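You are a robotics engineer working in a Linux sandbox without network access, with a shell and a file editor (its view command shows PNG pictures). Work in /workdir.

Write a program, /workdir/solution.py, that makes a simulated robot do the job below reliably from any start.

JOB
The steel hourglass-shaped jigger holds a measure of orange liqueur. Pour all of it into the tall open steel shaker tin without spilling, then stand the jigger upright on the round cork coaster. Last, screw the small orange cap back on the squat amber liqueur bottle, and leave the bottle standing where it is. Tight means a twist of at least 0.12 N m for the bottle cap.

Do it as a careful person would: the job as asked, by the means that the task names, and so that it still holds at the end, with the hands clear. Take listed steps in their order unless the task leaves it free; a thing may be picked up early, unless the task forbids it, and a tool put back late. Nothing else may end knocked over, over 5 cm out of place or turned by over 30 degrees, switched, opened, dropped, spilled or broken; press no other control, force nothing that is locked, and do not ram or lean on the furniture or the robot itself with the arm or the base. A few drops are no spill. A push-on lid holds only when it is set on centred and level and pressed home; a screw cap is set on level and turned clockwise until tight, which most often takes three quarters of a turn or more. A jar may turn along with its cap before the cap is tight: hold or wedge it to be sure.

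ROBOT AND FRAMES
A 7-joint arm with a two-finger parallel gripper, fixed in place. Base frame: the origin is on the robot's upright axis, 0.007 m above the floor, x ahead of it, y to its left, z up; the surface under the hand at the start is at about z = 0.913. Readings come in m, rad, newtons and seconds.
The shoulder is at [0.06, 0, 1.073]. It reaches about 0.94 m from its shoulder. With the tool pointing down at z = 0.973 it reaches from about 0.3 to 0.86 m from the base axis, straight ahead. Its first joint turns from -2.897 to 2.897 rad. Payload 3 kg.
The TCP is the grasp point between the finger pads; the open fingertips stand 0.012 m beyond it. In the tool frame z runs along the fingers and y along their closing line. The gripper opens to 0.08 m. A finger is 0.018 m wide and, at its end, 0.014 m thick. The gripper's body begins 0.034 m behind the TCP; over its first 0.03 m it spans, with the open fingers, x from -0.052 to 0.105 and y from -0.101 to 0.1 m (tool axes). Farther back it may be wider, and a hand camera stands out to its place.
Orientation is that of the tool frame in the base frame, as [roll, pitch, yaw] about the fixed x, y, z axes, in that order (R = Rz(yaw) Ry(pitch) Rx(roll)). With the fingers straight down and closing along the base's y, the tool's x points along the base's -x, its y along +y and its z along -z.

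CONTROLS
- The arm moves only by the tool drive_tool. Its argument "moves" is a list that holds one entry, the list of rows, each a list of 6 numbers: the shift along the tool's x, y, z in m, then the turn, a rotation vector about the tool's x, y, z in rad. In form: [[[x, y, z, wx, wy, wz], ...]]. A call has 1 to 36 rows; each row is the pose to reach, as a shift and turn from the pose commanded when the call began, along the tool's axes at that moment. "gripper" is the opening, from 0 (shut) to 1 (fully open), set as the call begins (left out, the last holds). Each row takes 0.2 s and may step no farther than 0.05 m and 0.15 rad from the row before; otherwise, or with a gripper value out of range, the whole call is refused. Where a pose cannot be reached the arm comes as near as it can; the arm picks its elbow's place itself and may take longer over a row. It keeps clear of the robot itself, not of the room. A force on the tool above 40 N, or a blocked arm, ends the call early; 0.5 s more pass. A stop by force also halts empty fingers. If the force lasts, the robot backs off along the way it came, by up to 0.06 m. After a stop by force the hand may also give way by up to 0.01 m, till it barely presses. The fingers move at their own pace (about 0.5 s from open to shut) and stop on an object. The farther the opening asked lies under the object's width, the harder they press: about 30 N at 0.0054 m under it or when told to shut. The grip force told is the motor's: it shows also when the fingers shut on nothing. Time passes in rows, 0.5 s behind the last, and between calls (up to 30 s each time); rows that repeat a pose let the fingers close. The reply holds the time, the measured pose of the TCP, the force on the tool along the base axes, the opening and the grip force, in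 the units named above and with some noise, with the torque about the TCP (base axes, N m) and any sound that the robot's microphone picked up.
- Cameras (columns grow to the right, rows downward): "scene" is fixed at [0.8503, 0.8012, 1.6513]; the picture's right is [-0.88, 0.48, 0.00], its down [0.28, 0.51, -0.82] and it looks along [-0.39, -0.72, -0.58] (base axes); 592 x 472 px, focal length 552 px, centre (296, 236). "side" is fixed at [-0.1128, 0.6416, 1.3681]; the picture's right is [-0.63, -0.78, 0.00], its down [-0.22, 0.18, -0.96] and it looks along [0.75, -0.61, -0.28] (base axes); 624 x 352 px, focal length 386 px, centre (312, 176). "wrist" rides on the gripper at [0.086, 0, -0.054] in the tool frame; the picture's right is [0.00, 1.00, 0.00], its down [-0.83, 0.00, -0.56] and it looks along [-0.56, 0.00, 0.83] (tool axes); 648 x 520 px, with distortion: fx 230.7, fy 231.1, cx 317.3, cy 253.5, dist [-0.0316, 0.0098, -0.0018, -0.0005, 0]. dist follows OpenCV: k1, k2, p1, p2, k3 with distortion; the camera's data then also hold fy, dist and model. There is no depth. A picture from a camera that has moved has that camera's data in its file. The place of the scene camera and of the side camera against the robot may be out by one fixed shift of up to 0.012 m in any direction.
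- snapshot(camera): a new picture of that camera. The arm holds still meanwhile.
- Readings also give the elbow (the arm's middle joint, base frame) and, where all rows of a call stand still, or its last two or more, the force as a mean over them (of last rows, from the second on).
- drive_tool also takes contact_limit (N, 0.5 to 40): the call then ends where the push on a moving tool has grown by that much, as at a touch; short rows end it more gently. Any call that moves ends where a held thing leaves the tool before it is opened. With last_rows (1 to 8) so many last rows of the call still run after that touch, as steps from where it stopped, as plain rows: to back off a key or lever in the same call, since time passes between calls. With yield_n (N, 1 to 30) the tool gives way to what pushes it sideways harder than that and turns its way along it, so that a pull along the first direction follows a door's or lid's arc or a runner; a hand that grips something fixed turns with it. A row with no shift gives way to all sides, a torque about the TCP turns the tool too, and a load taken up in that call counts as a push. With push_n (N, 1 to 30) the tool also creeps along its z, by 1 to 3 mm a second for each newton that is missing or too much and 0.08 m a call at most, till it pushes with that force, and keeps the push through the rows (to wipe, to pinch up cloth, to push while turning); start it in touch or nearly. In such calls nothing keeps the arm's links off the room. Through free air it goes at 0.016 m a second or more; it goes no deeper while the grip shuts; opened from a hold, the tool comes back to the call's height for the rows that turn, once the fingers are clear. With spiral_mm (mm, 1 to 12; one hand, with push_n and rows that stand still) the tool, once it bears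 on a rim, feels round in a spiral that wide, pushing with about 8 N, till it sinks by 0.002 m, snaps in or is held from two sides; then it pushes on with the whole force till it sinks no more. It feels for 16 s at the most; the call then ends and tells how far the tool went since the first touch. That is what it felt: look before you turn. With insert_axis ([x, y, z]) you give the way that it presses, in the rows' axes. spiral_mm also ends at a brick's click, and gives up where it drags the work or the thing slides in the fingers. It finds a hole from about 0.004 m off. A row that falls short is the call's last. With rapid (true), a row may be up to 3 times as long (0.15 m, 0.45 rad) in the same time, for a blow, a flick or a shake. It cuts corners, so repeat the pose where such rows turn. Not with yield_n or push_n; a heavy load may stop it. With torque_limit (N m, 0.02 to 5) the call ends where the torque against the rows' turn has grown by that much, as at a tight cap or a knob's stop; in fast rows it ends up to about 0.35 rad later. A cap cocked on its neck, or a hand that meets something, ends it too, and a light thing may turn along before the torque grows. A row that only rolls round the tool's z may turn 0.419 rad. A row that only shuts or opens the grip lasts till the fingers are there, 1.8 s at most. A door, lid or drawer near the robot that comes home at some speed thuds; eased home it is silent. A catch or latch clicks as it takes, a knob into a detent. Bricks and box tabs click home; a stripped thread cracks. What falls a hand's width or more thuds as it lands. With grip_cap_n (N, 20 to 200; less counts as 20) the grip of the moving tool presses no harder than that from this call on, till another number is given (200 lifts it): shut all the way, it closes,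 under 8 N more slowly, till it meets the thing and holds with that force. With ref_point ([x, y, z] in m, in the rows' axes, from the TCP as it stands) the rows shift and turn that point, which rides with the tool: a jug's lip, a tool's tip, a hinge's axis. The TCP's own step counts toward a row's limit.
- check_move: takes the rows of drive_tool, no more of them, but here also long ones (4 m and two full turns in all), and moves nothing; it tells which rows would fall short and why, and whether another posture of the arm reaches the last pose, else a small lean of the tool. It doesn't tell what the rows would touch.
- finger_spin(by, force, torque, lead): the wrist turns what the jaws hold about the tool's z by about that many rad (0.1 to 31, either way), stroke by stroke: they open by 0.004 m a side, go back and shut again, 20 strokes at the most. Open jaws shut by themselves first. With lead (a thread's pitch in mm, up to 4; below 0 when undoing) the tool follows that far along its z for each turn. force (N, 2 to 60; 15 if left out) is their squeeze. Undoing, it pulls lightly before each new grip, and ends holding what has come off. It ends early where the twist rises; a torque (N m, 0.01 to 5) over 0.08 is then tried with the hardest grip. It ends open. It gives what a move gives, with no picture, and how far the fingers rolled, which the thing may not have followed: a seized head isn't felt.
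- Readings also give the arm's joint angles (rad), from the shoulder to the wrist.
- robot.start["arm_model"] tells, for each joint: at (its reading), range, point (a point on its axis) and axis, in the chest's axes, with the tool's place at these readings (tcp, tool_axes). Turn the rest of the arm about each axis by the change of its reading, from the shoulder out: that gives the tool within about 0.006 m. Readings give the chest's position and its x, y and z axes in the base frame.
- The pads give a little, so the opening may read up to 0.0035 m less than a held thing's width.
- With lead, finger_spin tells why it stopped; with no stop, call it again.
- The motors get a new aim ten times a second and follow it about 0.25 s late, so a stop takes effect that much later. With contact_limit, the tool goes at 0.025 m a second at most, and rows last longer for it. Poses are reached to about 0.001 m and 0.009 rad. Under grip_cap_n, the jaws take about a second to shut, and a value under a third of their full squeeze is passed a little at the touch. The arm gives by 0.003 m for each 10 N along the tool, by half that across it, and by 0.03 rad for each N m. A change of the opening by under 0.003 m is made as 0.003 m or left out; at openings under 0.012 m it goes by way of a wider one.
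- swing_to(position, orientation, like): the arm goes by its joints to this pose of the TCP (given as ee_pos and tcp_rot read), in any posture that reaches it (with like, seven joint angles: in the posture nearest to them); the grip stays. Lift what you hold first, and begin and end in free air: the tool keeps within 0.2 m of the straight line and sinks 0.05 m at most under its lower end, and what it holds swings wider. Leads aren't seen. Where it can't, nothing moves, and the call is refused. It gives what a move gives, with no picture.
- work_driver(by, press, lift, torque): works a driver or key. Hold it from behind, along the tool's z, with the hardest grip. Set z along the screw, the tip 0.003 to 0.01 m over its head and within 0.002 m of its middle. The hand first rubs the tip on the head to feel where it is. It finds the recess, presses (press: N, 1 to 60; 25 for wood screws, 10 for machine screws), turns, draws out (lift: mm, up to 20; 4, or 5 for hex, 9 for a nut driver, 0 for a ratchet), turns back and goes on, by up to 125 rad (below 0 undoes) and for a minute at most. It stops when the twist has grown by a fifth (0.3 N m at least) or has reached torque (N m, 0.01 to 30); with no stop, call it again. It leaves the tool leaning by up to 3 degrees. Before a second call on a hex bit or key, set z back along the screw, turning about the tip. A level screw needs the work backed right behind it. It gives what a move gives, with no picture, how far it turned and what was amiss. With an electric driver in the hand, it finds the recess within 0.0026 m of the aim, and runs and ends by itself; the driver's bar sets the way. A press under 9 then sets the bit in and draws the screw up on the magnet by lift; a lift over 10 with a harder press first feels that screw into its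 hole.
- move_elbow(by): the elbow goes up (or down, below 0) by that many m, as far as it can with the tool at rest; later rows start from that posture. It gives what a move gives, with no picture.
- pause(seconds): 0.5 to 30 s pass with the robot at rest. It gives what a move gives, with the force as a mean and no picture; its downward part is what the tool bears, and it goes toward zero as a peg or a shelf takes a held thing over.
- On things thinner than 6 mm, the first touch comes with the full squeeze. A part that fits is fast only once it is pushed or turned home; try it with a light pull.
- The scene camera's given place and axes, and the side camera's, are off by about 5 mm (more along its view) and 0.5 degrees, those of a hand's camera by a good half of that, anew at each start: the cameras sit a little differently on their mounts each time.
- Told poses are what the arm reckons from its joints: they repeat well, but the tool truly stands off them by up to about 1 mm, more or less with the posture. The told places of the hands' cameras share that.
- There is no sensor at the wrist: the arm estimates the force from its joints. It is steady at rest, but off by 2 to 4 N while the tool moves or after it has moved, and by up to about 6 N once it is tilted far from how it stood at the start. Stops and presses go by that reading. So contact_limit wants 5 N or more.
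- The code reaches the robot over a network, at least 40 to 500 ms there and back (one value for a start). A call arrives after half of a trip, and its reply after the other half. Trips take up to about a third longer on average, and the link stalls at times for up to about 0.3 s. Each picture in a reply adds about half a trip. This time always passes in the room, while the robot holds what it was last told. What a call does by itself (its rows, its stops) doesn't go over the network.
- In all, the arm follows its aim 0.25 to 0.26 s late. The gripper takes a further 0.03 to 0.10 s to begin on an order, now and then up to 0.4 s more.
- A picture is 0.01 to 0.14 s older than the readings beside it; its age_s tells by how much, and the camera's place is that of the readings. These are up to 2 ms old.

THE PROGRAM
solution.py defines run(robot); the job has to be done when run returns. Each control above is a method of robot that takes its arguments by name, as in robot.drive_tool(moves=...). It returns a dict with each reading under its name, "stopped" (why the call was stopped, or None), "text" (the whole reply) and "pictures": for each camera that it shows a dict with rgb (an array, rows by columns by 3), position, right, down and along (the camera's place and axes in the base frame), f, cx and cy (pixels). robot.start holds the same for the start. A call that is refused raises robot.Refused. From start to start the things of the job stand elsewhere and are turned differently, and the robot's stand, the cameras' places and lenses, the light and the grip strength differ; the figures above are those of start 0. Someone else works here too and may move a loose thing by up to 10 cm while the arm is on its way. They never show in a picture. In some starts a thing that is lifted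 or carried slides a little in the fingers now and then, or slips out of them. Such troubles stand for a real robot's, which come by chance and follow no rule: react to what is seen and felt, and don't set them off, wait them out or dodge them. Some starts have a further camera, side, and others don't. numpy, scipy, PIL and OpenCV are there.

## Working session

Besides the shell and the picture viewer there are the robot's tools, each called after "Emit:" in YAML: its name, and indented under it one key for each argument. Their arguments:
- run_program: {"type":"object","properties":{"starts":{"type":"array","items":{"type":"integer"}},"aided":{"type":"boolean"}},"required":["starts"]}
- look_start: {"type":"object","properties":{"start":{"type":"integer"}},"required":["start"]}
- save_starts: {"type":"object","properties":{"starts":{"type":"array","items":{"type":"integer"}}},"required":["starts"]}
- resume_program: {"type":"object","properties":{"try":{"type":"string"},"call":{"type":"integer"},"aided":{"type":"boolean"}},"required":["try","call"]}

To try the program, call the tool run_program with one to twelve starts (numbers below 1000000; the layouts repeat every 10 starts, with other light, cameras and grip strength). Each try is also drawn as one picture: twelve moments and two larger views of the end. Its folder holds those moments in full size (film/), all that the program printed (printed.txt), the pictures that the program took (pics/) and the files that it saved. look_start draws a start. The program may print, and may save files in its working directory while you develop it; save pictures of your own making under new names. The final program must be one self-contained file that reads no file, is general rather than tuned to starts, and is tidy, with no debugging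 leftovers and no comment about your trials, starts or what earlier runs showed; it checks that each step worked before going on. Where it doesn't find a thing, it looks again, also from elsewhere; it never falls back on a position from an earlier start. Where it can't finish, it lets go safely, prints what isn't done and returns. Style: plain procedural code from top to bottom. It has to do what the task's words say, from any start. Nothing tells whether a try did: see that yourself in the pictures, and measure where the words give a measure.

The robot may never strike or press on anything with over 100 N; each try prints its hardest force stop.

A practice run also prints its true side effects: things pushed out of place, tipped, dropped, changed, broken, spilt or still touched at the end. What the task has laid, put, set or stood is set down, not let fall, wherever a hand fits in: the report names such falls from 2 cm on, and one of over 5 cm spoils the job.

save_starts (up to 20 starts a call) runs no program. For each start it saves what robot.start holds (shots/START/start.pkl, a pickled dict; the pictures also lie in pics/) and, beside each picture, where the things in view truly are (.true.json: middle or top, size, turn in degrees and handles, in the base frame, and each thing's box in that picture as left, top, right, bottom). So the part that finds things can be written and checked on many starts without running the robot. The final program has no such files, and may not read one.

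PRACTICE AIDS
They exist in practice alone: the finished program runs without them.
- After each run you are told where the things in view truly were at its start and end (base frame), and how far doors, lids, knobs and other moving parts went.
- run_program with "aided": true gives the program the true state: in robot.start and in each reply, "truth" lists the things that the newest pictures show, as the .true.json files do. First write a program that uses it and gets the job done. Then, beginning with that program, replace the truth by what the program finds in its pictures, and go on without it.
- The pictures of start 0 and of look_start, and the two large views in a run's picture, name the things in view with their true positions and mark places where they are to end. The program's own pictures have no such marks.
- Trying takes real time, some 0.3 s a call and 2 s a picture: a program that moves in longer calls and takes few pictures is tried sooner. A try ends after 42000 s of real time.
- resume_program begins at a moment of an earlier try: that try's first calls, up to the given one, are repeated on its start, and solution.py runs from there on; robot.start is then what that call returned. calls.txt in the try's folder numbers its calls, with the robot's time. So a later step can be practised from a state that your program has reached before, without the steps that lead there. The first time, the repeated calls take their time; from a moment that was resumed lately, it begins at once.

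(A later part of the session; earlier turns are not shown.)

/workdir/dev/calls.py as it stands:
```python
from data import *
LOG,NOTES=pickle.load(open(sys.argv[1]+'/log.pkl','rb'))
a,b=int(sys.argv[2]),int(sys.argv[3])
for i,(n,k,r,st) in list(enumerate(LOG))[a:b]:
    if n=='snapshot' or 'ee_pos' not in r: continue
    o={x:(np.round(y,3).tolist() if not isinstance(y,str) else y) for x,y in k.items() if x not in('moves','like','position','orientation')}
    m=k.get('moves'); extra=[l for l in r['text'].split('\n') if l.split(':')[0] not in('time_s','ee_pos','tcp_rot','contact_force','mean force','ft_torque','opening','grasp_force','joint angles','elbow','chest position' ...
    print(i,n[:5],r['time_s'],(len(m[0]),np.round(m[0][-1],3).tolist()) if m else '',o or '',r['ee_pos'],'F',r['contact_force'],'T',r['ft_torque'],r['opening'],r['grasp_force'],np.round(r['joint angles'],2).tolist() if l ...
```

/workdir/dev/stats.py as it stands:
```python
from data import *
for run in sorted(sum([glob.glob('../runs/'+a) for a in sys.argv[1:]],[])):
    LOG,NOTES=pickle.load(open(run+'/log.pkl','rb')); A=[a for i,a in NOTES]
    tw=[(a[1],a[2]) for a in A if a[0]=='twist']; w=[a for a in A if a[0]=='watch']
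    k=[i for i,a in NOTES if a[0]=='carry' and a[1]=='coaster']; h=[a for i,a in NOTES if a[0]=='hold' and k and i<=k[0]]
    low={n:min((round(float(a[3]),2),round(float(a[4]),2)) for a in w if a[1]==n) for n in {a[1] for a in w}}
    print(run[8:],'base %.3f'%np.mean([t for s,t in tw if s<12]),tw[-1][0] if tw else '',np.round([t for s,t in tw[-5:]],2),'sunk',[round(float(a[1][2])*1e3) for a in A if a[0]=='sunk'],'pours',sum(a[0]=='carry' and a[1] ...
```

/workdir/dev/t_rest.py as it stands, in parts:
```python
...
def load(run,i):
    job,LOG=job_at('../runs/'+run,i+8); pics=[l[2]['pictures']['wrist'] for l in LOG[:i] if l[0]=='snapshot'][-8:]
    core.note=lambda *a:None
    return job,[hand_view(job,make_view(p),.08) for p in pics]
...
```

Emit:
run_program:
  starts: [60,62,64,65,67,68,91,73]
  aided: true

```text
start 60: the program ran to its end; ended at 1332 s after 425 calls; force stops 0; side effects: jigger tipped; jigger on the floor; jigger was dropped, not set down; picture: runs/030_start60/film.png
truly, at the start (base frame, m): jigger middle [0.756, 0.281, 0.981], turned -111.0 degrees; shaker tin middle [0.602, 0.198, 1.003], turned 163.0 degrees; coaster top [0.427, 0.254, 0.926], turned 160.0 degrees; orange liqueur bottle middle [0.747, -0.028, 1.029], turned -75.0 degrees
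truly, at the end (base frame, m): jigger middle [0.549, -0.49, 0.022], turned 12.0 degrees; shaker tin middle [0.602, 0.198, 1.003], turned 163.0 degrees; coaster top [0.427, 0.254, 0.926], turned 160.0 degrees; orange liqueur bottle middle [0.747, -0.028, 1.029], turned -75.0 degrees
Trouble: the jigger has moved.
Trouble: practice drop.
Trouble: the jigger is not found.
Trouble: the jigger is not found.
Trouble: the jigger is not found.
Trouble: the jigger is not found.
Trouble: the jigger is not found.
Trouble: the jigger is not found.
Trouble: the jigger is not found.
Trouble: the jigger is not found.
Traceback (most recent call last):
  File "solution.py", line 1751, in run
    try: real_run(robot)
         ~~~~~~~~^^^^^^^
  File "solution.py", line 1709, in run
    left = ["the full jigger slipped or fell, so liqueur may be spilt"] * job["spilt"] + [text for _, _, text in job["steps"]]
           ~~~~~~~~~~~~~~~~~~~~~~~~~~~~~~~~~~~~~~~~~~~~~~~~~~~~~~~~~~~~~^~~~~~~~~~~~~~
TypeError: can't multiply sequence by non-int of type 'numpy.bool'

start 62: the program ran to its end; ended at 913 s after 568 calls; force stops 0; side effects: none; picture: runs/030_start62/film.png
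truly, at the start (base frame, m): jigger middle [0.656, 0.132, 0.989], turned 29.0 degrees; shaker tin middle [0.683, 0.297, 1.011], turned -41.0 degrees; coaster top [0.472, 0.363, 0.934], turned -136.0 degrees; orange liqueur bottle middle [0.784, 0.18, 1.037], turned -81.0 degrees
truly, at the end (base frame, m): jigger middle [0.469, 0.358, 0.995], turned -5.0 degrees; shaker tin middle [0.683, 0.297, 1.011], turned -41.0 degrees; coaster top [0.472, 0.363, 0.934], turned -136.0 degrees; orange liqueur bottle middle [0.785, 0.184, 1.037], turned -82.0 degrees; bottle pourer middle [0.895, 0.108, 1.3], turned -135.0 degrees; bottle cap middle [0.785, 0.184, 1.137], turned -54.0 degrees; mezcal bottle middle [0.895, 0.108, 1.103], turned -135.0 degrees
Trouble: practice drop.
Trouble: practice drop.
Trouble: the cap was awkward to take and has been put down anew.
Traceback (most recent call last):
  File "solution.py", line 1751, in run
    try: real_run(robot)
         ~~~~~~~~^^^^^^^
  File "solution.py", line 1709, in run
    left = ["the full jigger slipped or fell, so liqueur may be spilt"] * job["spilt"] + [text for _, _, text in job["steps"]]
           ~~~~~~~~~~~~~~~~~~~~~~~~~~~~~~~~~~~~~~~~~~~~~~~~~~~~~~~~~~~~~^~~~~~~~~~~~~~
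TypeError: can't multiply sequence by non-int of type 'numpy.bool'

start 64: the program ran to its end; ended at 827 s after 527 calls; force stops 0; side effects: none; picture: runs/030_start64/film.png
truly, at the start (base frame, m): jigger middle [0.616, 0.257, 0.978], turned 46.0 degrees; shaker tin middle [0.894, 0.363, 1.0], turned 105.0 degrees; coaster top [0.505, 0.382, 0.923], turned -82.0 degrees; orange liqueur bottle middle [0.849, -0.023, 1.026], turned -91.0 degrees
truly, at the end (base frame, m): jigger middle [0.505, 0.382, 0.984], turned 99.0 degrees; shaker tin middle [0.894, 0.363, 1.0], turned 105.0 degrees; coaster top [0.505, 0.382, 0.923], turned -82.0 degrees; orange liqueur bottle middle [0.849, -0.022, 1.026], turned -91.0 degrees; bottle pourer middle [0.889, 0.124, 1.29], turned -133.0 degrees; bottle cap middle [0.849, -0.022, 1.127], turned 19.0 degrees
Trouble: practice drop.
Trouble: practice drop.
Traceback (most recent call last):
  File "solution.py", line 1751, in run
    try: real_run(robot)
         ~~~~~~~~^^^^^^^
  File "solution.py", line 1709, in run
    left = ["the full jigger slipped or fell, so liqueur may be spilt"] * job["spilt"] + [text for _, _, text in job["steps"]]
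           ~~~~~~~~~~~~~~~~~~~~~~~~~~~~~~~~~~~~~~~~~~~~~~~~~~~~~~~~~~~~~^~~~~~~~~~~~~~
TypeError: can't multiply sequence by non-int of type 'numpy.bool'

start 65: the program ran to its end; ended at 1377 s after 815 calls; force stops 1, the hardest at 48 N; side effects: none; picture: runs/030_start65/film.png
truly, at the start (base frame, m): jigger middle [0.682, 0.095, 0.972], turned 61.0 degrees; shaker tin middle [0.769, 0.387, 0.994], turned -26.0 degrees; coaster top [0.458, 0.318, 0.917], turned -27.0 degrees; orange liqueur bottle middle [0.836, 0.238, 1.02], turned -68.0 degrees; bottle pourer middle [0.878, 0.074, 1.284], turned -133.0 degrees
truly, at the end (base frame, m): jigger middle [0.463, 0.322, 0.978], turned 115.0 degrees; shaker tin middle [0.769, 0.387, 0.994], turned -26.0 degrees; coaster top [0.46, 0.322, 0.917], turned -28.0 degrees; orange liqueur bottle middle [0.834, 0.239, 1.02], turned -83.0 degrees; bottle pourer middle [0.878, 0.074, 1.284], turned -133.0 degrees; bottle cap middle [0.834, 0.239, 1.121], turned -67.0 degrees; mezcal bottle middle [0.878, 0.074, 1.086], turned -133.0 degrees
Trouble: practice drop.
Trouble: the jigger was awkward to take and has been put down anew.
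Trouble: practice drop.
Trouble: the cap was awkward to take and has been put down anew.
Trouble: the cap was awkward to take and has been put down anew.
Traceback (most recent call last):
  File "solution.py", line 1751, in run
    try: real_run(robot)
         ~~~~~~~~^^^^^^^
  File "solution.py", line 1709, in run
    left = ["the full jigger slipped or fell, so liqueur may be spilt"] * job["spilt"] + [text for _, _, text in job["steps"]]
           ~~~~~~~~~~~~~~~~~~~~~~~~~~~~~~~~~~~~~~~~~~~~~~~~~~~~~~~~~~~~~^~~~~~~~~~~~~~
TypeError: can't multiply sequence by non-int of type 'numpy.bool'

start 67: the program ran to its end; ended at 1030 s after 642 calls; force stops 0; side effects: none; picture: runs/030_start67/film.png
truly, at the start (base frame, m): jigger middle [0.359, 0.468, 0.986], turned 94.0 degrees; shaker tin middle [0.689, 0.241, 1.008], turned 43.0 degrees; coaster top [0.407, 0.604, 0.931], turned -94.0 degrees; orange liqueur bottle middle [0.378, 0.294, 1.034], turned 65.0 degrees
truly, at the end (base frame, m): jigger middle [0.407, 0.603, 0.992], turned 106.0 degrees; shaker tin middle [0.689, 0.241, 1.008], turned 43.0 degrees; coaster top [0.407, 0.605, 0.931], turned -94.0 degrees; orange liqueur bottle middle [0.382, 0.296, 1.034], turned 64.0 degrees; bottle pourer middle [0.524, 0.161, 1.298], turned -178.0 degrees; bottle cap middle [0.382, 0.296, 1.135], turned 37.0 degrees; mezcal bottle middle [0.524, 0.161, 1.1], turned -178.0 degrees
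Trouble: practice drop.
Trouble: stopped in row 10: the held thing left the tool.
Trouble: practice drop.
Trouble: the cap was awkward to take and has been put down anew.
Traceback (most recent call last):
  File "solution.py", line 1751, in run
    try: real_run(robot)
         ~~~~~~~~^^^^^^^
  File "solution.py", line 1709, in run
    left = ["the full jigger slipped or fell, so liqueur may be spilt"] * job["spilt"] + [text for _, _, text in job["steps"]]
           ~~~~~~~~~~~~~~~~~~~~~~~~~~~~~~~~~~~~~~~~~~~~~~~~~~~~~~~~~~~~~^~~~~~~~~~~~~~
TypeError: can't multiply sequence by non-int of type 'numpy.bool'

start 68: the program ran to its end; ended at 1855 s after 995 calls; force stops 0; side effects: none; picture: runs/030_start68/film.png
truly, at the start (base frame, m): jigger middle [0.535, 0.398, 0.986], turned -47.0 degrees; shaker tin middle [0.785, 0.224, 1.008], turned 128.0 degrees; coaster top [0.427, 0.343, 0.931], turned -145.0 degrees; orange liqueur bottle middle [0.727, 0.049, 1.034], turned -41.0 degrees; martini glass middle [0.362, 0.501, 1.008], turned 121.0 degrees; garnish board middle [0.165, 0.525, 0.948], turned 143.0 degrees; egg middle [0.207, 0.557, 0.961], turned -17.0 degrees; terracotta dish middle [0.281, 0.584, 0.961], turned 141.0 degrees
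truly, at the end (base frame, m): jigger middle [0.428, 0.343, 0.992], turned -121.0 degrees; shaker tin middle [0.785, 0.224, 1.008], turned 128.0 degrees; coaster top [0.427, 0.343, 0.931], turned -145.0 degrees; orange liqueur bottle middle [0.729, 0.049, 1.034], turned -77.0 degrees; bottle cap middle [0.729, 0.049, 1.135], turned -19.0 degrees; bottle pourer middle [0.881, 0.133, 1.298], turned -129.0 degrees
Trouble: practice drop.
Trouble: practice drop.
Trouble: the cap was awkward to take and has been put down anew.
Trouble: the cap was awkward to take and has been put down anew.
Trouble: the cap does not go onto the neck.
Trouble: the cap does not go onto the neck.
Trouble: the cap does not go onto the neck.
Trouble: the cap does not go onto the neck.
Traceback (most recent call last):
  File "solution.py", line 1751, in run
    try: real_run(robot)
         ~~~~~~~~^^^^^^^
  File "solution.py", line 1709, in run
    left = ["the full jigger slipped or fell, so liqueur may be spilt"] * job["spilt"] + [text for _, _, text in job["steps"]]
           ~~~~~~~~~~~~~~~~~~~~~~~~~~~~~~~~~~~~~~~~~~~~~~~~~~~~~~~~~~~~~^~~~~~~~~~~~~~
TypeError: can't multiply sequence by non-int of type 'numpy.bool'

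start 91: the program ran to its end; ended at 921 s after 544 calls; force stops 0; side effects: none; picture: runs/030_start91/film.png
truly, at the start (base frame, m): jigger middle [0.333, 0.413, 0.971], turned 35.0 degrees; shaker tin middle [0.628, 0.577, 0.993], turned -115.0 degrees; coaster top [0.197, 0.492, 0.916], turned -176.0 degrees; orange liqueur bottle middle [0.535, 0.222, 1.019], turned -117.0 degrees; bottle pourer middle [0.594, 0.342, 1.283], turned -133.0 degrees
truly, at the end (base frame, m): jigger middle [0.199, 0.492, 0.977], turned 84.0 degrees; shaker tin middle [0.627, 0.577, 0.993], turned -117.0 degrees; coaster top [0.197, 0.492, 0.916], turned -176.0 degrees; orange liqueur bottle middle [0.541, 0.218, 1.019], turned -113.0 degrees; bottle pourer middle [0.594, 0.342, 1.283], turned -133.0 degrees; bottle cap middle [0.541, 0.218, 1.12], turned 4.0 degrees; mezcal bottle middle [0.594, 0.342, 1.085], turned -133.0 degrees
Trouble: practice drop.
Trouble: practice drop.
Traceback (most recent call last):
  File "solution.py", line 1751, in run
    try: real_run(robot)
         ~~~~~~~~^^^^^^^
  File "solution.py", line 1709, in run
    left = ["the full jigger slipped or fell, so liqueur may be spilt"] * job["spilt"] + [text for _, _, text in job["steps"]]
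           ~~~~~~~~~~~~~~~~~~~~~~~~~~~~~~~~~~~~~~~~~~~~~~~~~~~~~~~~~~~~~^~~~~~~~~~~~~~
TypeError: can't multiply sequence by non-int of type 'numpy.bool'

start 73: the program ran to its end; ended at 1049 s after 573 calls; force stops 0; side effects: none; picture: runs/030_start73/film.png
truly, at the start (base frame, m): jigger middle [0.636, 0.067, 0.98], turned -145.0 degrees; shaker tin middle [0.853, 0.293, 1.002], turned -165.0 degrees; coaster top [0.468, 0.213, 0.925], turned -84.0 degrees; orange liqueur bottle middle [0.735, -0.056, 1.028], turned 113.0 degrees; martini glass middle [0.379, 0.425, 1.001], turned 116.0 degrees; shaker cap middle [0.585, 0.395, 1.004], turned 136.0 degrees; martini glass middle [0.456, 0.512, 1.001], turned -64.0 degrees
truly, at the end (base frame, m): jigger middle [0.464, 0.214, 0.986], turned -2.0 degrees; shaker tin middle [0.853, 0.293, 1.002], turned -165.0 degrees; coaster top [0.468, 0.213, 0.925], turned -84.0 degrees; orange liqueur bottle middle [0.731, -0.05, 1.028], turned 115.0 degrees; bottle cap middle [0.731, -0.05, 1.128], turned 27.0 degrees; bottle pourer middle [0.868, 0.019, 1.292], turned -134.0 degrees
Trouble: practice drop.
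Trouble: stopped in row 13: the held thing left the tool.
Trouble: practice drop.
Traceback (most recent call last):
  File "solution.py", line 1751, in run
    try: real_run(robot)
         ~~~~~~~~^^^^^^^
  File "solution.py", line 1709, in run
    left = ["the full jigger slipped or fell, so liqueur may be spilt"] * job["spilt"] + [text for _, _, text in job["steps"]]
           ~~~~~~~~~~~~~~~~~~~~~~~~~~~~~~~~~~~~~~~~~~~~~~~~~~~~~~~~~~~~~^~~~~~~~~~~~~~
TypeError: can't multiply sequence by non-int of type 'numpy.bool'
```

```bash
cd /workdir; grep 'sunk\|shift bottle\|hold cap\|TROUBLE\|carry bottle' runs/030_start68/notes.txt | awk '/sunk/{n++} n<5 || n>38' | tail -n +8 | cut -c1-170; echo; grep -B4 -A4 'STOPPED.*\(40\|above\|block\)' runs/030_start65/notes.txt | cut -c1-260
```

```text
194 t=447 hold cap [-0.007  -0.0004 -0.0023] [0.5055 0.     0.8628] 0.58 0.52 0.58 0.0316 TRUE [0.697, 0.278, 0.975] 180
196 t=450 hold cap [-0.0064  0.     -0.0029] [0.5021 0.     0.8648] 0.66 0.60 0.66 0.0316 TRUE [0.649, 0.321, 1.012] 162
198 t=456 hold cap [-0.0054 -0.0001 -0.0036] [0.4969 0.     0.8678] 0.60 0.55 0.60 0.0316 TRUE [0.6, 0.278, 0.968] 108
200 t=458 hold cap [-0.0056  0.     -0.0034] [0.4986 0.     0.8668] 0.59 0.54 0.59 0.0316 TRUE [0.6, 0.278, 0.952] 108
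208 t=474 TROUBLE the cap was awkward to take and has been put down anew 
250 t=559 hold cap [ 0.0042  0.0006 -0.0054] [-0.7181  0.      0.696 ] 0.66 0.61 0.66 0.0313 TRUE [0.599, 0.293, 0.937] 180
252 t=562 hold cap [ 0.0049  0.0006 -0.0058] [-0.7096  0.      0.7046] 0.69 0.67 0.69 0.0313 TRUE [0.599, 0.294, 0.964] 180
254 t=571 hold cap [ 0.0062  0.     -0.0058] [-0.7068  0.      0.7074] 0.68 0.64 0.68 0.0313 TRUE [0.608, 0.262, 0.971] 113
256 t=574 hold cap [ 0.0061  0.     -0.0058] [-0.7208  0.      0.6931] 0.68 0.63 0.68 0.0313 TRUE [0.61, 0.266, 0.966] 108
258 t=576 hold cap [ 0.0062  0.     -0.0058] [-0.7096  0.      0.7046] 0.70 0.66 0.70 0.0313 TRUE [0.61, 0.267, 0.95] 108
266 t=591 TROUBLE the cap was awkward to take and has been put down anew 
306 t=665 hold cap [-0.0171 -0.0001  0.0027] [ 0.9944  0.     -0.106 ] 0.64 0.58 0.64 0.0305 TRUE [0.603, 0.265, 0.941] 90
308 t=668 hold cap [-0.0164  0.0001  0.0021] [ 0.9944  0.     -0.106 ] 0.65 0.56 0.65 0.0305 TRUE [0.602, 0.265, 0.971] 90
308 t=668 carry bottle 8.67 ([0.6141 0.2885 1.0142] [0.6017 0.2782 1.0138] [0.6918 0.2095 1.1761] [0.7287 0.048  1.1934]) 
310 t=672 hold cap [-0.0164  0.0001  0.0022] [ 0.9937  0.     -0.112 ] 0.66 0.66 0.66 0.0305 TRUE [0.61, 0.289, 1.012] 74
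312 t=675 hold cap [-0.0164  0.0003  0.0022] [ 0.9937  0.     -0.112 ] 0.66 0.66 0.66 0.0305 TRUE [0.598, 0.279, 1.011] 74
314 t=681 hold cap [-0.0168  0.      0.0023] [ 0.9933  0.     -0.1159] 0.60 0.58 0.60 0.0305 TRUE [0.693, 0.208, 1.171] 1
316 t=686 hold cap [-0.0167 -0.0001  0.0027] [ 0.9939  0.     -0.11  ] 0.61 0.58 0.61 0.0305 TRUE [0.729, 0.048, 1.189] 0
316 t=686 shift bottle [0.7294 0.0472 0.9234] [ 0.0005 -0.0006 -0.0005] [0. 0. 1.] TRUE [0.727, 0.049, 1.034] 0
318 t=689 hold cap [-0.0167 -0.0001  0.0027] [ 0.9944  0.     -0.106 ] 0.62 0.57 0.62 0.0305 TRUE [0.731, 0.047, 1.174] 1
318 t=689 shift bottle [0.7294 0.0471 0.9233] [-0.     -0.0001 -0.0001] [0. 0. 1.] TRUE [0.727, 0.049, 1.034] 0
321 t=696 sunk [ 0.     -0.0001  0.0007] 
323 t=699 hold cap [-0.017  -0.0001  0.0028] [ 0.9944  0.     -0.106 ] 0.62 0.59 0.62 0.0305 TRUE [0.73, 0.047, 1.174] 1
323 t=699 shift bottle [0.7294 0.0471 0.9233] [-0. -0. -0.] [0. 0. 1.] TRUE [0.727, 0.049, 1.034] 0
326 t=706 sunk [ 0.     -0.0001  0.0007] 
328 t=708 hold cap [-0.017  -0.0001  0.0027] [ 0.9944  0.     -0.106 ] 0.62 0.60 0.62 0.0305 TRUE [0.729, 0.048, 1.174] 0
328 t=708 shift bottle [0.7295 0.0472 0.9234] [0.0001 0.0001 0.0001] [0. 0. 1.] TRUE [0.727, 0.049, 1.034] 0
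331 t=715 sunk [-0.0004 -0.0002  0.0007] 
333 t=717 hold cap [-0.0168 -0.0001  0.0028] [ 0.9944  0.     -0.106 ] 0.62 0.58 0.62 0.0305 TRUE [0.731, 0.047, 1.174] 0
333 t=717 shift bottle [0.7295 0.0471 0.9233] [ 0.     -0.0001 -0.0001] [0. 0. 1.] TRUE [0.727, 0.049, 1.034] 0
336 t=725 sunk [-0.0001 -0.0001  0.0008] 
338 t=727 hold cap [-0.0168 -0.0001  0.0027] [ 0.9944  0.     -0.106 ] 0.62 0.58 0.62 0.0305 TRUE [0.73, 0.046, 1.174] 0
338 t=727 shift bottle [0.7295 0.047  0.9233] [-0.     -0.0001 -0.    ] [0. 0. 1.] TRUE [0.727, 0.049, 1.034] 0
529 t=1097 sunk [-0.     -0.0003  0.0005] 
531 t=1099 hold cap [-0.0168  0.      0.0027] [ 0.9944  0.     -0.106 ] 0.61 0.59 0.61 0.0305 TRUE [0.731, 0.043, 1.174] 1
531 t=1099 shift bottle [0.7288 0.0453 0.9194] [ 0.0002 -0.0001 -0.0001] [0. 0. 1.] TRUE [0.727, 0.049, 1.034] 0
534 t=1107 sunk [ 0.0002 -0.0001  0.0009] 
534 t=1107 TROUBLE the cap does not go onto the neck 
536 t=1110 hold cap [-0.017   0.0001  0.0027] [ 0.9944  0.     -0.106 ] 0.59 0.57 0.59 0.0305 TRUE [0.731, 0.042, 1.155] 0
536 t=1110 carry bottle 8.14 ([0.7392 0.1477 1.2288] [0.7286 0.0456 1.1934]) 
538 t=1115 hold cap [-0.017   0.0001  0.0022] [ 0.9939  0.     -0.11  ] 0.64 0.62 0.64 0.0305 TRUE [0.741, 0.147, 1.224] 5
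540 t=1118 hold cap [-0.017   0.0001  0.0027] [ 0.9944  0.     -0.106 ] 0.61 0.60 0.61 0.0305 TRUE [0.729, 0.045, 1.189] 0
540 t=1118 shift bottle [0.7288 0.0456 0.9182] [-0.0001  0.0003 -0.0013] [0. 0. 1.] TRUE [0.727, 0.049, 1.034] 0
542 t=1121 hold cap [-0.017   0.      0.0026] [ 0.9948  0.     -0.102 ] 0.62 0.60 0.62 0.0305 TRUE [0.73, 0.046, 1.174] 1
542 t=1121 shift bottle [0.729  0.0454 0.9179] [ 0.0003 -0.0001 -0.0002] [0. 0. 1.] TRUE [0.727, 0.049, 1.034] 0
545 t=1129 sunk [-0.0002 -0.      0.0007] 
547 t=1131 hold cap [-0.017   0.      0.0027] [ 0.9944  0.     -0.106 ] 0.62 0.59 0.62 0.0305 TRUE [0.73, 0.046, 1.174] 1
547 t=1131 shift bottle [0.729  0.0454 0.9179] [-0. -0. -0.] [0. 0. 1.] TRUE [0.727, 0.049, 1.034] 0
550 t=1138 sunk [ 0.0006 -0.0005  0.0007] 
552 t=1140 hold cap [-0.0168  0.      0.0027] [ 0.9944  0.     -0.106 ] 0.62 0.60 0.62 0.0305 TRUE [0.728, 0.046, 1.174] 1
552 t=1140 shift bottle [0.7287 0.0456 0.918 ] [-0.0003  0.0001  0.0001] [0. 0. 1.] TRUE [0.727, 0.049, 1.034] 0
555 t=1148 sunk [-0.0007  0.      0.0007] 
557 t=1150 hold cap [-0.0168  0.      0.0027] [ 0.9944  0.     -0.106 ] 0.61 0.58 0.61 0.0305 TRUE [0.731, 0.046, 1.174] 0
557 t=1150 shift bottle [0.7291 0.0454 0.9179] [ 0.0004 -0.0001 -0.0001] [0. 0. 1.] TRUE [0.727, 0.049, 1.034] 0
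560 t=1157 sunk [-0.     -0.0004  0.0009] 
562 t=1159 hold cap [-0.0168  0.      0.0027] [ 0.9944  0.     -0.106 ] 0.61 0.59 0.61 0.0305 TRUE [0.729, 0.044, 1.174] 1
562 t=1159 shift bottle [0.729  0.0454 0.9179] [-0.0001 -0.     -0.0001] [0. 0. 1.] TRUE [0.727, 0.049, 1.034] 0
565 t=1167 sunk [-0.0001  0.0003  0.0006] 
567 t=1169 hold cap [-0.0168  0.      0.0027] [ 0.9944  0.     -0.106 ] 0.61 0.59 0.61 0.0305 TRUE [0.73, 0.046, 1.174] 1
567 t=1169 shift bottle [0.729  0.0454 0.9178] [ 0.0001 -0.     -0.    ] [0. 0. 1.] TRUE [0.727, 0.049, 1.034] 0
570 t=1176 sunk [ 0.0002 -0.0001  0.0004] 
572 t=1178 hold cap [-0.017   0.      0.0026] [ 0.9948  0.     -0.102 ] 0.62 0.60 0.62 0.0305 TRUE [0.727, 0.046, 1.174] 1
572 t=1178 shift bottle [0.7286 0.0457 0.9182] [-0.0005  0.0003  0.0004] [0. 0. 1.] TRUE [0.727, 0.049, 1.034] 0
575 t=1186 sunk [ 0.0001 -0.0009  0.0008] 
577 t=1188 hold cap [-0.0168  0.      0.0027] [ 0.9944  0.     -0.106 ] 0.61 0.59 0.61 0.0305 TRUE [0.732, 0.046, 1.173] 0
577 t=1188 shift bottle [0.7293 0.0454 0.9179] [ 0.0007 -0.0003 -0.0003] [0. 0. 1.] TRUE [0.727, 0.049, 1.034] 0
580 t=1195 sunk [-0.0006  0.0002  0.0007] 
582 t=1197 hold cap [-0.017   0.      0.0026] [ 0.9948  0.     -0.102 ] 0.62 0.60 0.62 0.0305 TRUE [0.728, 0.048, 1.174] 1
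582 t=1197 shift bottle [0.7288 0.0455 0.918 ] [-0.0005  0.0001  0.    ] [0. 0. 1.] TRUE [0.727, 0.049, 1.034] 0
586 t=1208 sunk [ 0.0005  0.0005 -0.0143] 
587 t=1208 hold cap [-0.0164  0.      0.0018] [ 0.9963  0.     -0.0861] 0.59 0.58 0.59 0.0305 TRUE [0.728, 0.048, 1.14] 1
```

```bash
cd /workdir; for s in 67 73; do grep -B6 -A1 'STOPPED.*left the' runs/030_start$s/notes.txt | cut -c1-200; echo; done; grep 'DROPPED' runs/030_start60/notes.txt; cd dev; python3 stats.py '030_*' 2>/dev/null | cut -c1-130
```

```text
92 t=197 shift jigger [0.6145 0.3446 0.9214] [-0.     -0.0004 -0.0005] [0. 0. 1.] TRUE [0.613, 0.347, 0.986] 0
94 t=199 watch jigger [0.6143 0.3455 0.9221] 0.45 0.50 114.16 TRUE [0.613, 0.347, 0.986] 0
97 t=203 hold jigger [-0.0705  0.0001  0.0129] [ 0.9799  0.     -0.1994] 0.43 0.14 0.34 0.0186 TRUE [0.613, 0.346, 0.986] 0
99 t=205 hold jigger [-0.0705  0.0001  0.0128] [ 0.9799  0.     -0.1994] 0.40 0.40 0.31 0.0186 TRUE [0.613, 0.347, 1.015] 0
99 t=205 carry coaster 6.50 ([0.4478 0.4594 1.0411] [0.355  0.4947 1.0258] [0.4081 0.6027 1.0268]) 
101 t=211 hold jigger [-0.0711  0.0001  0.0109] [ 0.9844  0.     -0.1759] 0.39 0.38 0.29 0.0186 TRUE [0.447, 0.46, 1.032] 1
102 t=211 STOPPED stopped in row 10: the held thing left the tool; the commanded pose is now the measured one 
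102 t=214 TROUBLE stopped in row 10: the held thing left the tool 

92 t=218 shift jigger [0.6222 0.1433 0.9412] [-0.0008 -0.0004 -0.0008] [0.5575 0.8302 0.    ] TRUE [0.658, 0.195, 0.941] 91
94 t=220 watch jigger [0.6215 0.1433 0.9411] 0.46 0.50 117.00 TRUE [0.658, 0.195, 0.941] 91
97 t=225 hold jigger [-0.0715 -0.0001  0.0184] [ 0.9757  0.     -0.2191] 0.38 -0.0057 0.25 0.0184 TRUE [0.657, 0.195, 0.941] 90
99 t=228 hold jigger [-0.0717 -0.0001  0.0184] [ 0.9757  0.     -0.2191] 0.42 0.41 0.30 0.0184 TRUE [0.658, 0.195, 0.97] 90
99 t=228 watch coaster [0.4677 0.2128 0.9182] 0.70 0.94 53.22 TRUE [0.468, 0.213, 0.922] 0
99 t=228 carry coaster 7.52 ([0.6109 0.2089 1.0201] [0.5901 0.1824 1.031 ] [0.5106 0.2022 1.0563] [0.4647 0.2123 1.0227]) 
100 t=228 STOPPED stopped in row 13: the held thing left the tool; the commanded pose is now the measured one 
100 t=234 TROUBLE stopped in row 13: the held thing left the tool 

85 t=188 DROPPED [0.4224 0.1312 1.0849] 
030_start60 base nan  [] sunk [] pours 1 empty 0.53/0.36 jig0.3/0.97 tin0.48/0.88
030_start62 base 0.003 15 [0.01 0.   0.03 0.12 0.18] sunk [1, 1, -14] pours 1 empty 0.35/0.25 bot0.61/0.97 cap0.49/0.76 coa0.71/0.
030_start64 base 0.025 15 [0.05 0.   0.04 0.1  0.17] sunk [-15] pours 1 empty 0.44/0.33 bot0.58/0.98 cap0.67/0.81 coa0.63/0.97 jig
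030_start65 base 0.001 17 [0.05 0.09 0.13 0.16 0.16] sunk [-15] pours 1 empty 0.38/0.27 bot0.67/0.6 cap0.56/0.89 coa0.6/0.98 jig0.
030_start67 base 0.027 16 [0.01 0.03 0.1  0.16 0.19] sunk [-15] pours 1 empty 0.43/0.37 bot0.61/0.95 cap0.7/0.22 coa0.64/0.95 jig0
030_start68 base 0.015 16 [0.11 0.14 0.1  0.14 0.12] sunk [1, 1, 1, 1, 1, 1, 1, 1, 1, 1, 1, 1, 1, 1, 1, 1, 1, 1, 1, 1, 1, 1, 1, 1,
030_start73 base 0.022 15 [0.01 0.02 0.03 0.09 0.18] sunk [0, -1, -1, 0, -1, -1, -16] pours 1 empty 0.39/0.30 bot0.6/0.93 cap0.75/
030_start91 base 0.015 15 [ 0.02 -0.03  0.05  0.09  0.18] sunk [1, 1, -14] pours 1 empty 0.38/0.28 bot0.66/0.92 cap0.61/0.97 coa0.
```

```bash
cd /workdir; for s in 68 65; do grep ' twist 1[3-9]\|[0-9] cap \[' runs/030_start$s/notes.txt | tail -17 | cut -c1-120; grep 'hold cap' runs/030_start$s/notes.txt | tail -1; echo; done; grep 'STOPPED' runs/030_start65/notes.txt | grep -v 'as much as' | cut -c1-260; for s in 62 64 67 73 91; do  grep 'hold cap' runs/030_start$s/notes.txt | tail -1 | cut -c1-100; done
```

```text
773 t=1518 cap [0.0002 0.     0.0031] TRUE [0.728, 0.051, 1.136] -42.0 rel 150.0 tilt 0
794 t=1551 cap [ 0.0003 -0.0004  0.0024] TRUE [0.728, 0.051, 1.135] -42.0 rel 119.0 tilt 0
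802 t=1564 twist 13 0.0058 
807 t=1572 twist 13 0.0074 
812 t=1579 twist 13 -0.0175 
815 t=1584 cap [-0.0002 -0.0008  0.0035] TRUE [0.728, 0.051, 1.135] -42.0 rel 90.0 tilt 0
823 t=1598 twist 14 -0.0174 
828 t=1605 twist 14 0.054 
833 t=1612 twist 14 0.0432 
836 t=1617 cap [-0.0003 -0.0005  0.0028] TRUE [0.728, 0.051, 1.135] -42.0 rel 62.0 tilt 0
868 t=1665 twist 15 0.11 
897 t=1707 twist 15 0.14 
926 t=1749 twist 15 0.10 
929 t=1754 cap [-0.0009  0.0015  0.0038] TRUE [0.729, 0.05, 1.135] -63.0 rel 58.0 tilt 0
961 t=1802 twist 16 0.14 
990 t=1844 twist 16 0.12 
993 t=1848 cap [-0.0002  0.0024  0.0039] TRUE [0.729, 0.049, 1.135] -77.0 rel 58.0 tilt 0
587 t=1208 hold cap [-0.0164  0.      0.0018] [ 0.9963  0.     -0.0861] 0.59 0.58 0.59 0.0305 TRUE [0.728, 0.048, 1.14] 1

627 t=1120 twist 13 0.0045 
640 t=1137 twist 13 0.0511 
643 t=1141 cap [ 0.0003 -0.0009  0.002 ] TRUE [0.835, 0.238, 1.121] -66.0 rel 79.0 tilt 0
659 t=1164 twist 14 0.0589 
664 t=1170 twist 14 -0.0037 
669 t=1176 twist 14 -0.0253 
672 t=1181 cap [-0.0004 -0.0003  0.0011] TRUE [0.835, 0.238, 1.121] -67.0 rel 56.0 tilt 0
680 t=1193 twist 15 0.0202 
685 t=1200 twist 15 0.0081 
698 t=1216 twist 15 0.0522 
701 t=1221 cap [ 0.0001 -0.0008  0.0014] TRUE [0.835, 0.238, 1.121] -67.0 rel 28.0 tilt 0
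717 t=1244 twist 16 0.0897 
746 t=1281 twist 16 0.13 
775 t=1319 twist 16 0.16 
778 t=1324 cap [0.0018 0.0002 0.0005] TRUE [0.834, 0.238, 1.121] -76.0 rel 13.0 tilt 0
810 t=1367 twist 17 0.16 
813 t=1370 cap [ 0.0003 -0.001   0.002 ] TRUE [0.834, 0.239, 1.121] -83.0 rel 16.0 tilt 0
399 t=782 hold cap [-0.0146  0.      0.0092] [ 0.9073  0.     -0.4205] 0.68 0.63 0.68 0.0309 TRUE [0.836, 0.237, 1.126] 0

257 t=529 STOPPED stopped in row 1: the force on the tool passed its limit at 48 N (the readings are from after the stop); the commanded pose is now the measured one 
269 t=501 hold cap [-0.0152 -0.0001  0.0061] [ 0.9512  0.     -0.3086] 0.67 0.64 0.67 0.031 TRUE [0.
191 t=369 hold cap [0.0051 0.0001 0.0178] [-0.3756  0.     -0.9268] 0.59 0.51 0.59 0.031 TRUE [0.85,
295 t=560 hold cap [-0.0037  0.      0.0179] [ 0.1771  0.     -0.9842] 0.57 0.52 0.57 0.031 TRUE [0.
269 t=577 hold cap [-0.0034 -0.0003  0.0191] [-0.002  0.    -1.   ] 0.63 0.62 0.63 0.0308 TRUE [0.73
205 t=419 hold cap [-0.0046  0.0004  0.0189] [ 0.038   0.     -0.9993] 0.51 0.45 0.51 0.0311 TRUE [0
```

```bash
cd /workdir/dev; python3 calls.py ../runs/030_start68 812 826 | cut -c1-230; python3 - <<'E'
from data import *
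for run in sorted(glob.glob('../runs/030_*')+glob.glob('../runs/029_*')):
    LOG,NOTES=pickle.load(open(run+'/log.pkl','rb'))
    I=[i for i,l in enumerate(LOG) if 'push_n' in l[1] and 'push_n' not in LOG[i-1][1]]
    if not I: continue
    free=[LOG[i-2][2]['contact_force'][2] for i in I[1:]]; up=[LOG[i-4][2]['contact_force'][2] for i in I[1:]]; pr=[l[2]['contact_force'][2] for l in LOG if 'push_n' in l[1]]
    print(run[8:],'free down %.1f±%.1f up %.1f pressed %.1f'%(np.mean(free),np.std(free),np.mean(up),np.mean(pr[-20:])))
E
grep -B8 -A3 'passed its' ../runs/030_start65/notes.txt | cut -c1-170; python3 calls.py ../runs/030_start65 252 262 | cut -c1-230
```

```text
812 drive 1578.7 (3, [0.0, -0.0, 0.0, -0.04, 0.0, 0.004]) {'push_n': 16, 'insert_axis': [-0.995, 0.001, 0.102]} [0.727, 0.0525, 1.1393] F [3.5, 1.0, 15.8] T [-0.05, 0.34, -0.45] 0.0308 40.1  
813 drive 1581.0 (4, [0.0, 0.0, 0.0, 0.0, 0.0, 0.0]) {'gripper': 0.575} [0.727, 0.0525, 1.1394] F [3.3, 0.5, 4.9] T [0.01, 0.31, -0.43] 0.0456 0.1  
814 drive 1583.7 (9, [0.01, 0.001, -0.001, 0.523, -0.007, -0.053])  [0.7257, 0.0511, 1.1428] F [4.1, -0.3, 3.4] T [-0.3, 0.32, -0.49] 0.0456 0.0  
816 drive 1586.1 (3, [-0.003, -0.001, 0.0, 0.003, 0.005, -0.002])  [0.7254, 0.0525, 1.1394] F [3.1, -0.6, 2.8] T [-0.37, 0.26, -0.43] 0.0456 0.0  
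817 drive 1588.3 (6, [0.0, 0.0, 0.0, 0.0, 0.0, 0.0]) {'gripper': 0.0} [0.7253, 0.0524, 1.1392] F [2.2, -2.0, 2.9] T [-0.38, 0.32, -0.47] 0.0308 40.5  
818 drive 1590.4 (6, [0.0, 0.0, 0.0, 0.0, 0.0, 0.0]) {'push_n': 16, 'insert_axis': [-0.994, 0.001, 0.11]} [0.7251, 0.0524, 1.1391] F [2.7, -0.9, 14.9] T [-0.4, 0.38, -0.47] 0.0308 39.9  
819 drive 1591.8 (3, [0.0, -0.0, 0.0, -0.174, 0.0, 0.018]) {'push_n': 16, 'insert_axis': [-0.995, 0.002, 0.103]} [0.7254, 0.0529, 1.139] F [1.4, -2.5, 16.9] T [-0.31, 0.35, -0.37] 0.0308 39.8  
820 drive 1593.2 (3, [-0.0, 0.0, -0.0, 0.04, -0.0, -0.004]) {'push_n': 16, 'insert_axis': [-0.995, 0.003, 0.103]} [0.7253, 0.0528, 1.139] F [3.7, -0.9, 14.8] T [-0.25, 0.36, -0.36] 0.0308 40.1  
821 drive 1594.7 (3, [0.0, -0.0, 0.0, -0.04, 0.0, 0.004]) {'push_n': 16, 'insert_axis': [-0.995, 0.002, 0.1]} [0.7254, 0.0529, 1.139] F [5.0, -2.1, 16.1] T [-0.51, 0.23, -0.46] 0.0308 40.1  
822 drive 1596.1 (3, [-0.0, 0.0, -0.0, 0.04, -0.0, -0.004]) {'push_n': 16, 'insert_axis': [-0.995, 0.005, 0.099]} [0.7253, 0.0528, 1.139] F [4.4, -1.1, 16.2] T [-0.18, 0.17, -0.58] 0.0308 39.4  
823 drive 1597.6 (3, [-0.0, -0.0, 0.0, -0.04, 0.0, 0.004]) {'push_n': 16, 'insert_axis': [-0.995, 0.009, 0.097]} [0.7255, 0.0529, 1.139] F [4.3, -1.5, 15.3] T [-0.37, -0.04, -0.55] 0.0308 40.0  
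824 drive 1599.0 (3, [0.0, -0.0, 0.0, -0.174, 0.002, 0.017]) {'push_n': 16, 'insert_axis': [-0.995, 0.009, 0.1]} [0.7259, 0.0532, 1.139] F [0.8, -0.4, 16.6] T [-0.13, 0.29, -0.37] 0.0308 40.4  
825 drive 1600.4 (3, [0.0, 0.0, -0.0, 0.04, -0.0, -0.004]) {'push_n': 16, 'insert_axis': [-0.995, 0.009, 0.097]} [0.7258, 0.0531, 1.139] F [1.5, 0.8, 14.6] T [-0.09, 0.09, -0.55] 0.0308 39.1  
029_start82 free down 0.6±0.7 up 0.5 pressed 15.8
029_start83 free down -0.3±0.7 up -0.1 pressed 15.9
029_start84 free down 2.2±1.1 up 2.5 pressed 16.0
029_start85 free down 0.3±0.7 up 0.3 pressed 16.3
029_start86 free down -1.8±0.5 up -1.4 pressed 16.0
029_start87 free down 1.6±0.7 up 1.2 pressed 16.2
029_start88 free down -0.5±0.7 up -0.8 pressed 15.8
029_start89 free down -2.1±1.0 up -2.5 pressed 16.0
029_start90 free down -1.0±0.5 up -1.3 pressed 16.1
029_start91 free down -0.1±0.6 up -0.6 pressed 16.1
029_start92 free down -0.5±0.7 up -0.2 pressed 15.9
029_start93 free down 0.6±0.4 up 0.4 pressed 16.1
030_start62 free down 1.4±0.8 up 1.0 pressed 16.1
030_start64 free down 0.2±0.6 up 0.4 pressed 15.9
030_start65 free down 2.5±0.8 up 2.1 pressed 15.9
030_start67 free down -0.6±0.8 up -1.1 pressed 15.8
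030_start68 free down 4.4±0.8 up 3.8 pressed 15.8
030_start73 free down 2.4±0.5 up 2.2 pressed 15.8
030_start91 free down -0.1±0.7 up -0.6 pressed 15.8
247 t=515 watch cap [0.5251 0.3019 0.9338] 0.75 0.92 112.00 TRUE [0.525, 0.303, 0.923] 180
249 t=519 watch cap [0.5257 0.3014 0.9338] 0.80 0.97 105.00 TRUE [0.525, 0.303, 0.923] 180
249 t=519 shift cap [0.5274 0.3028 0.9299] [ 0.001  -0.0004 -0.0039] [ 0.  0. -1.] TRUE [0.525, 0.303, 0.923] 180
251 t=523 watch cap [0.526  0.3014 0.9302] 0.83 0.98 60.00 TRUE [0.525, 0.303, 0.923] 180
251 t=523 shift cap [0.5256 0.3014 0.9326] [-0.0018 -0.0014  0.0027] [ 0.  0. -1.] TRUE [0.525, 0.303, 0.923] 180
253 t=526 watch cap [0.5263 0.3013 0.9319] 0.86 0.97 100.00 TRUE [0.525, 0.303, 0.923] 180
253 t=526 shift cap [0.5262 0.3014 0.9317] [ 0.0005 -0.0001 -0.0009] [ 0.  0. -1.] TRUE [0.525, 0.303, 0.923] 180
255 t=527 watch cap [0.5261 0.3014 0.9312] 0.87 0.97 99.00 TRUE [0.525, 0.303, 0.923] 180
257 t=529 STOPPED stopped in row 1: the force on the tool passed its limit at 48 N (the readings are from after the stop); the commanded pose is now the measured one 
258 t=530 hold cap [ 0.0015 -0.0001  0.0005] [-0.7292  0.      0.6843] 0.69 0.63 0.69 0.0342 TRUE [0.525, 0.303, 0.923] 180
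260 t=533 hold cap [0.0021 0.     0.0005] [-0.7387  0.      0.674 ] 0.43 0.39 0.43 0.0342 TRUE [0.525, 0.303, 0.923] 180
260 t=533 carry counter 10.00 ([0.593  0.2626 0.9644] [0.6431 0.1809 0.9583]) 
252 drive 525.7 (6, [-0.004, -0.001, 0.03, -0.001, 0.003, 0.0]) {'contact_limit': 15} [0.5281, 0.2987, 0.9313] F [3.7, -3.8, 9.6] T [-0.11, 0.36, 0.36] 0.0597 0.0  
254 drive 527.3 (3, [-0.003, -0.001, 0.005, -0.009, -0.002, -0.007]) {'contact_limit': 15} [0.5282, 0.2988, 0.931] F [4.0, -5.9, 22.7] T [-0.36, 0.81, 0.35] 0.0598 0.3  
256 drive 529.4 (4, [0.0, 0.0, 0.0, 0.0, 0.0, 0.0]) {'gripper': 0.516} [0.5261, 0.2986, 0.9308] F [-3.2, -8.4, 24.7] T [-0.31, 0.84, 0.4] 0.0428 4.2  
257 drive 530.3 (6, [0.0, 0.0, 0.0, 0.0, 0.0, 0.0]) {'gripper': 0.0, 'grip_cap_n': 60} [0.526, 0.2994, 0.9306] F [0.7, 1.4, -0.6] T [0.07, -0.02, 0.07] 0.0342 0.1  stops so far: 1, the hardest at 48 N | stopped in row 1: the force
259 drive 533.0 (7, [0.021, -0.001, -0.021, 0.0, 0.0, 0.0])  [0.526, 0.2991, 0.9602] F [1.2, 0.6, -1.4] T [0.19, -0.03, 0.09] 0.0342 0.1  stops so far: 1, the hardest at 48 N
261 drive 537.3 (10, [-0.041, 0.044, -0.048, 0.0, -0.337, -0.314])  [0.5928, 0.2621, 0.9652] F [1.1, 0.6, 0.5] T [-0.06, -0.11, 0.11] 0.0342 0.1  stops so far: 1, the hardest at 48 N
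```

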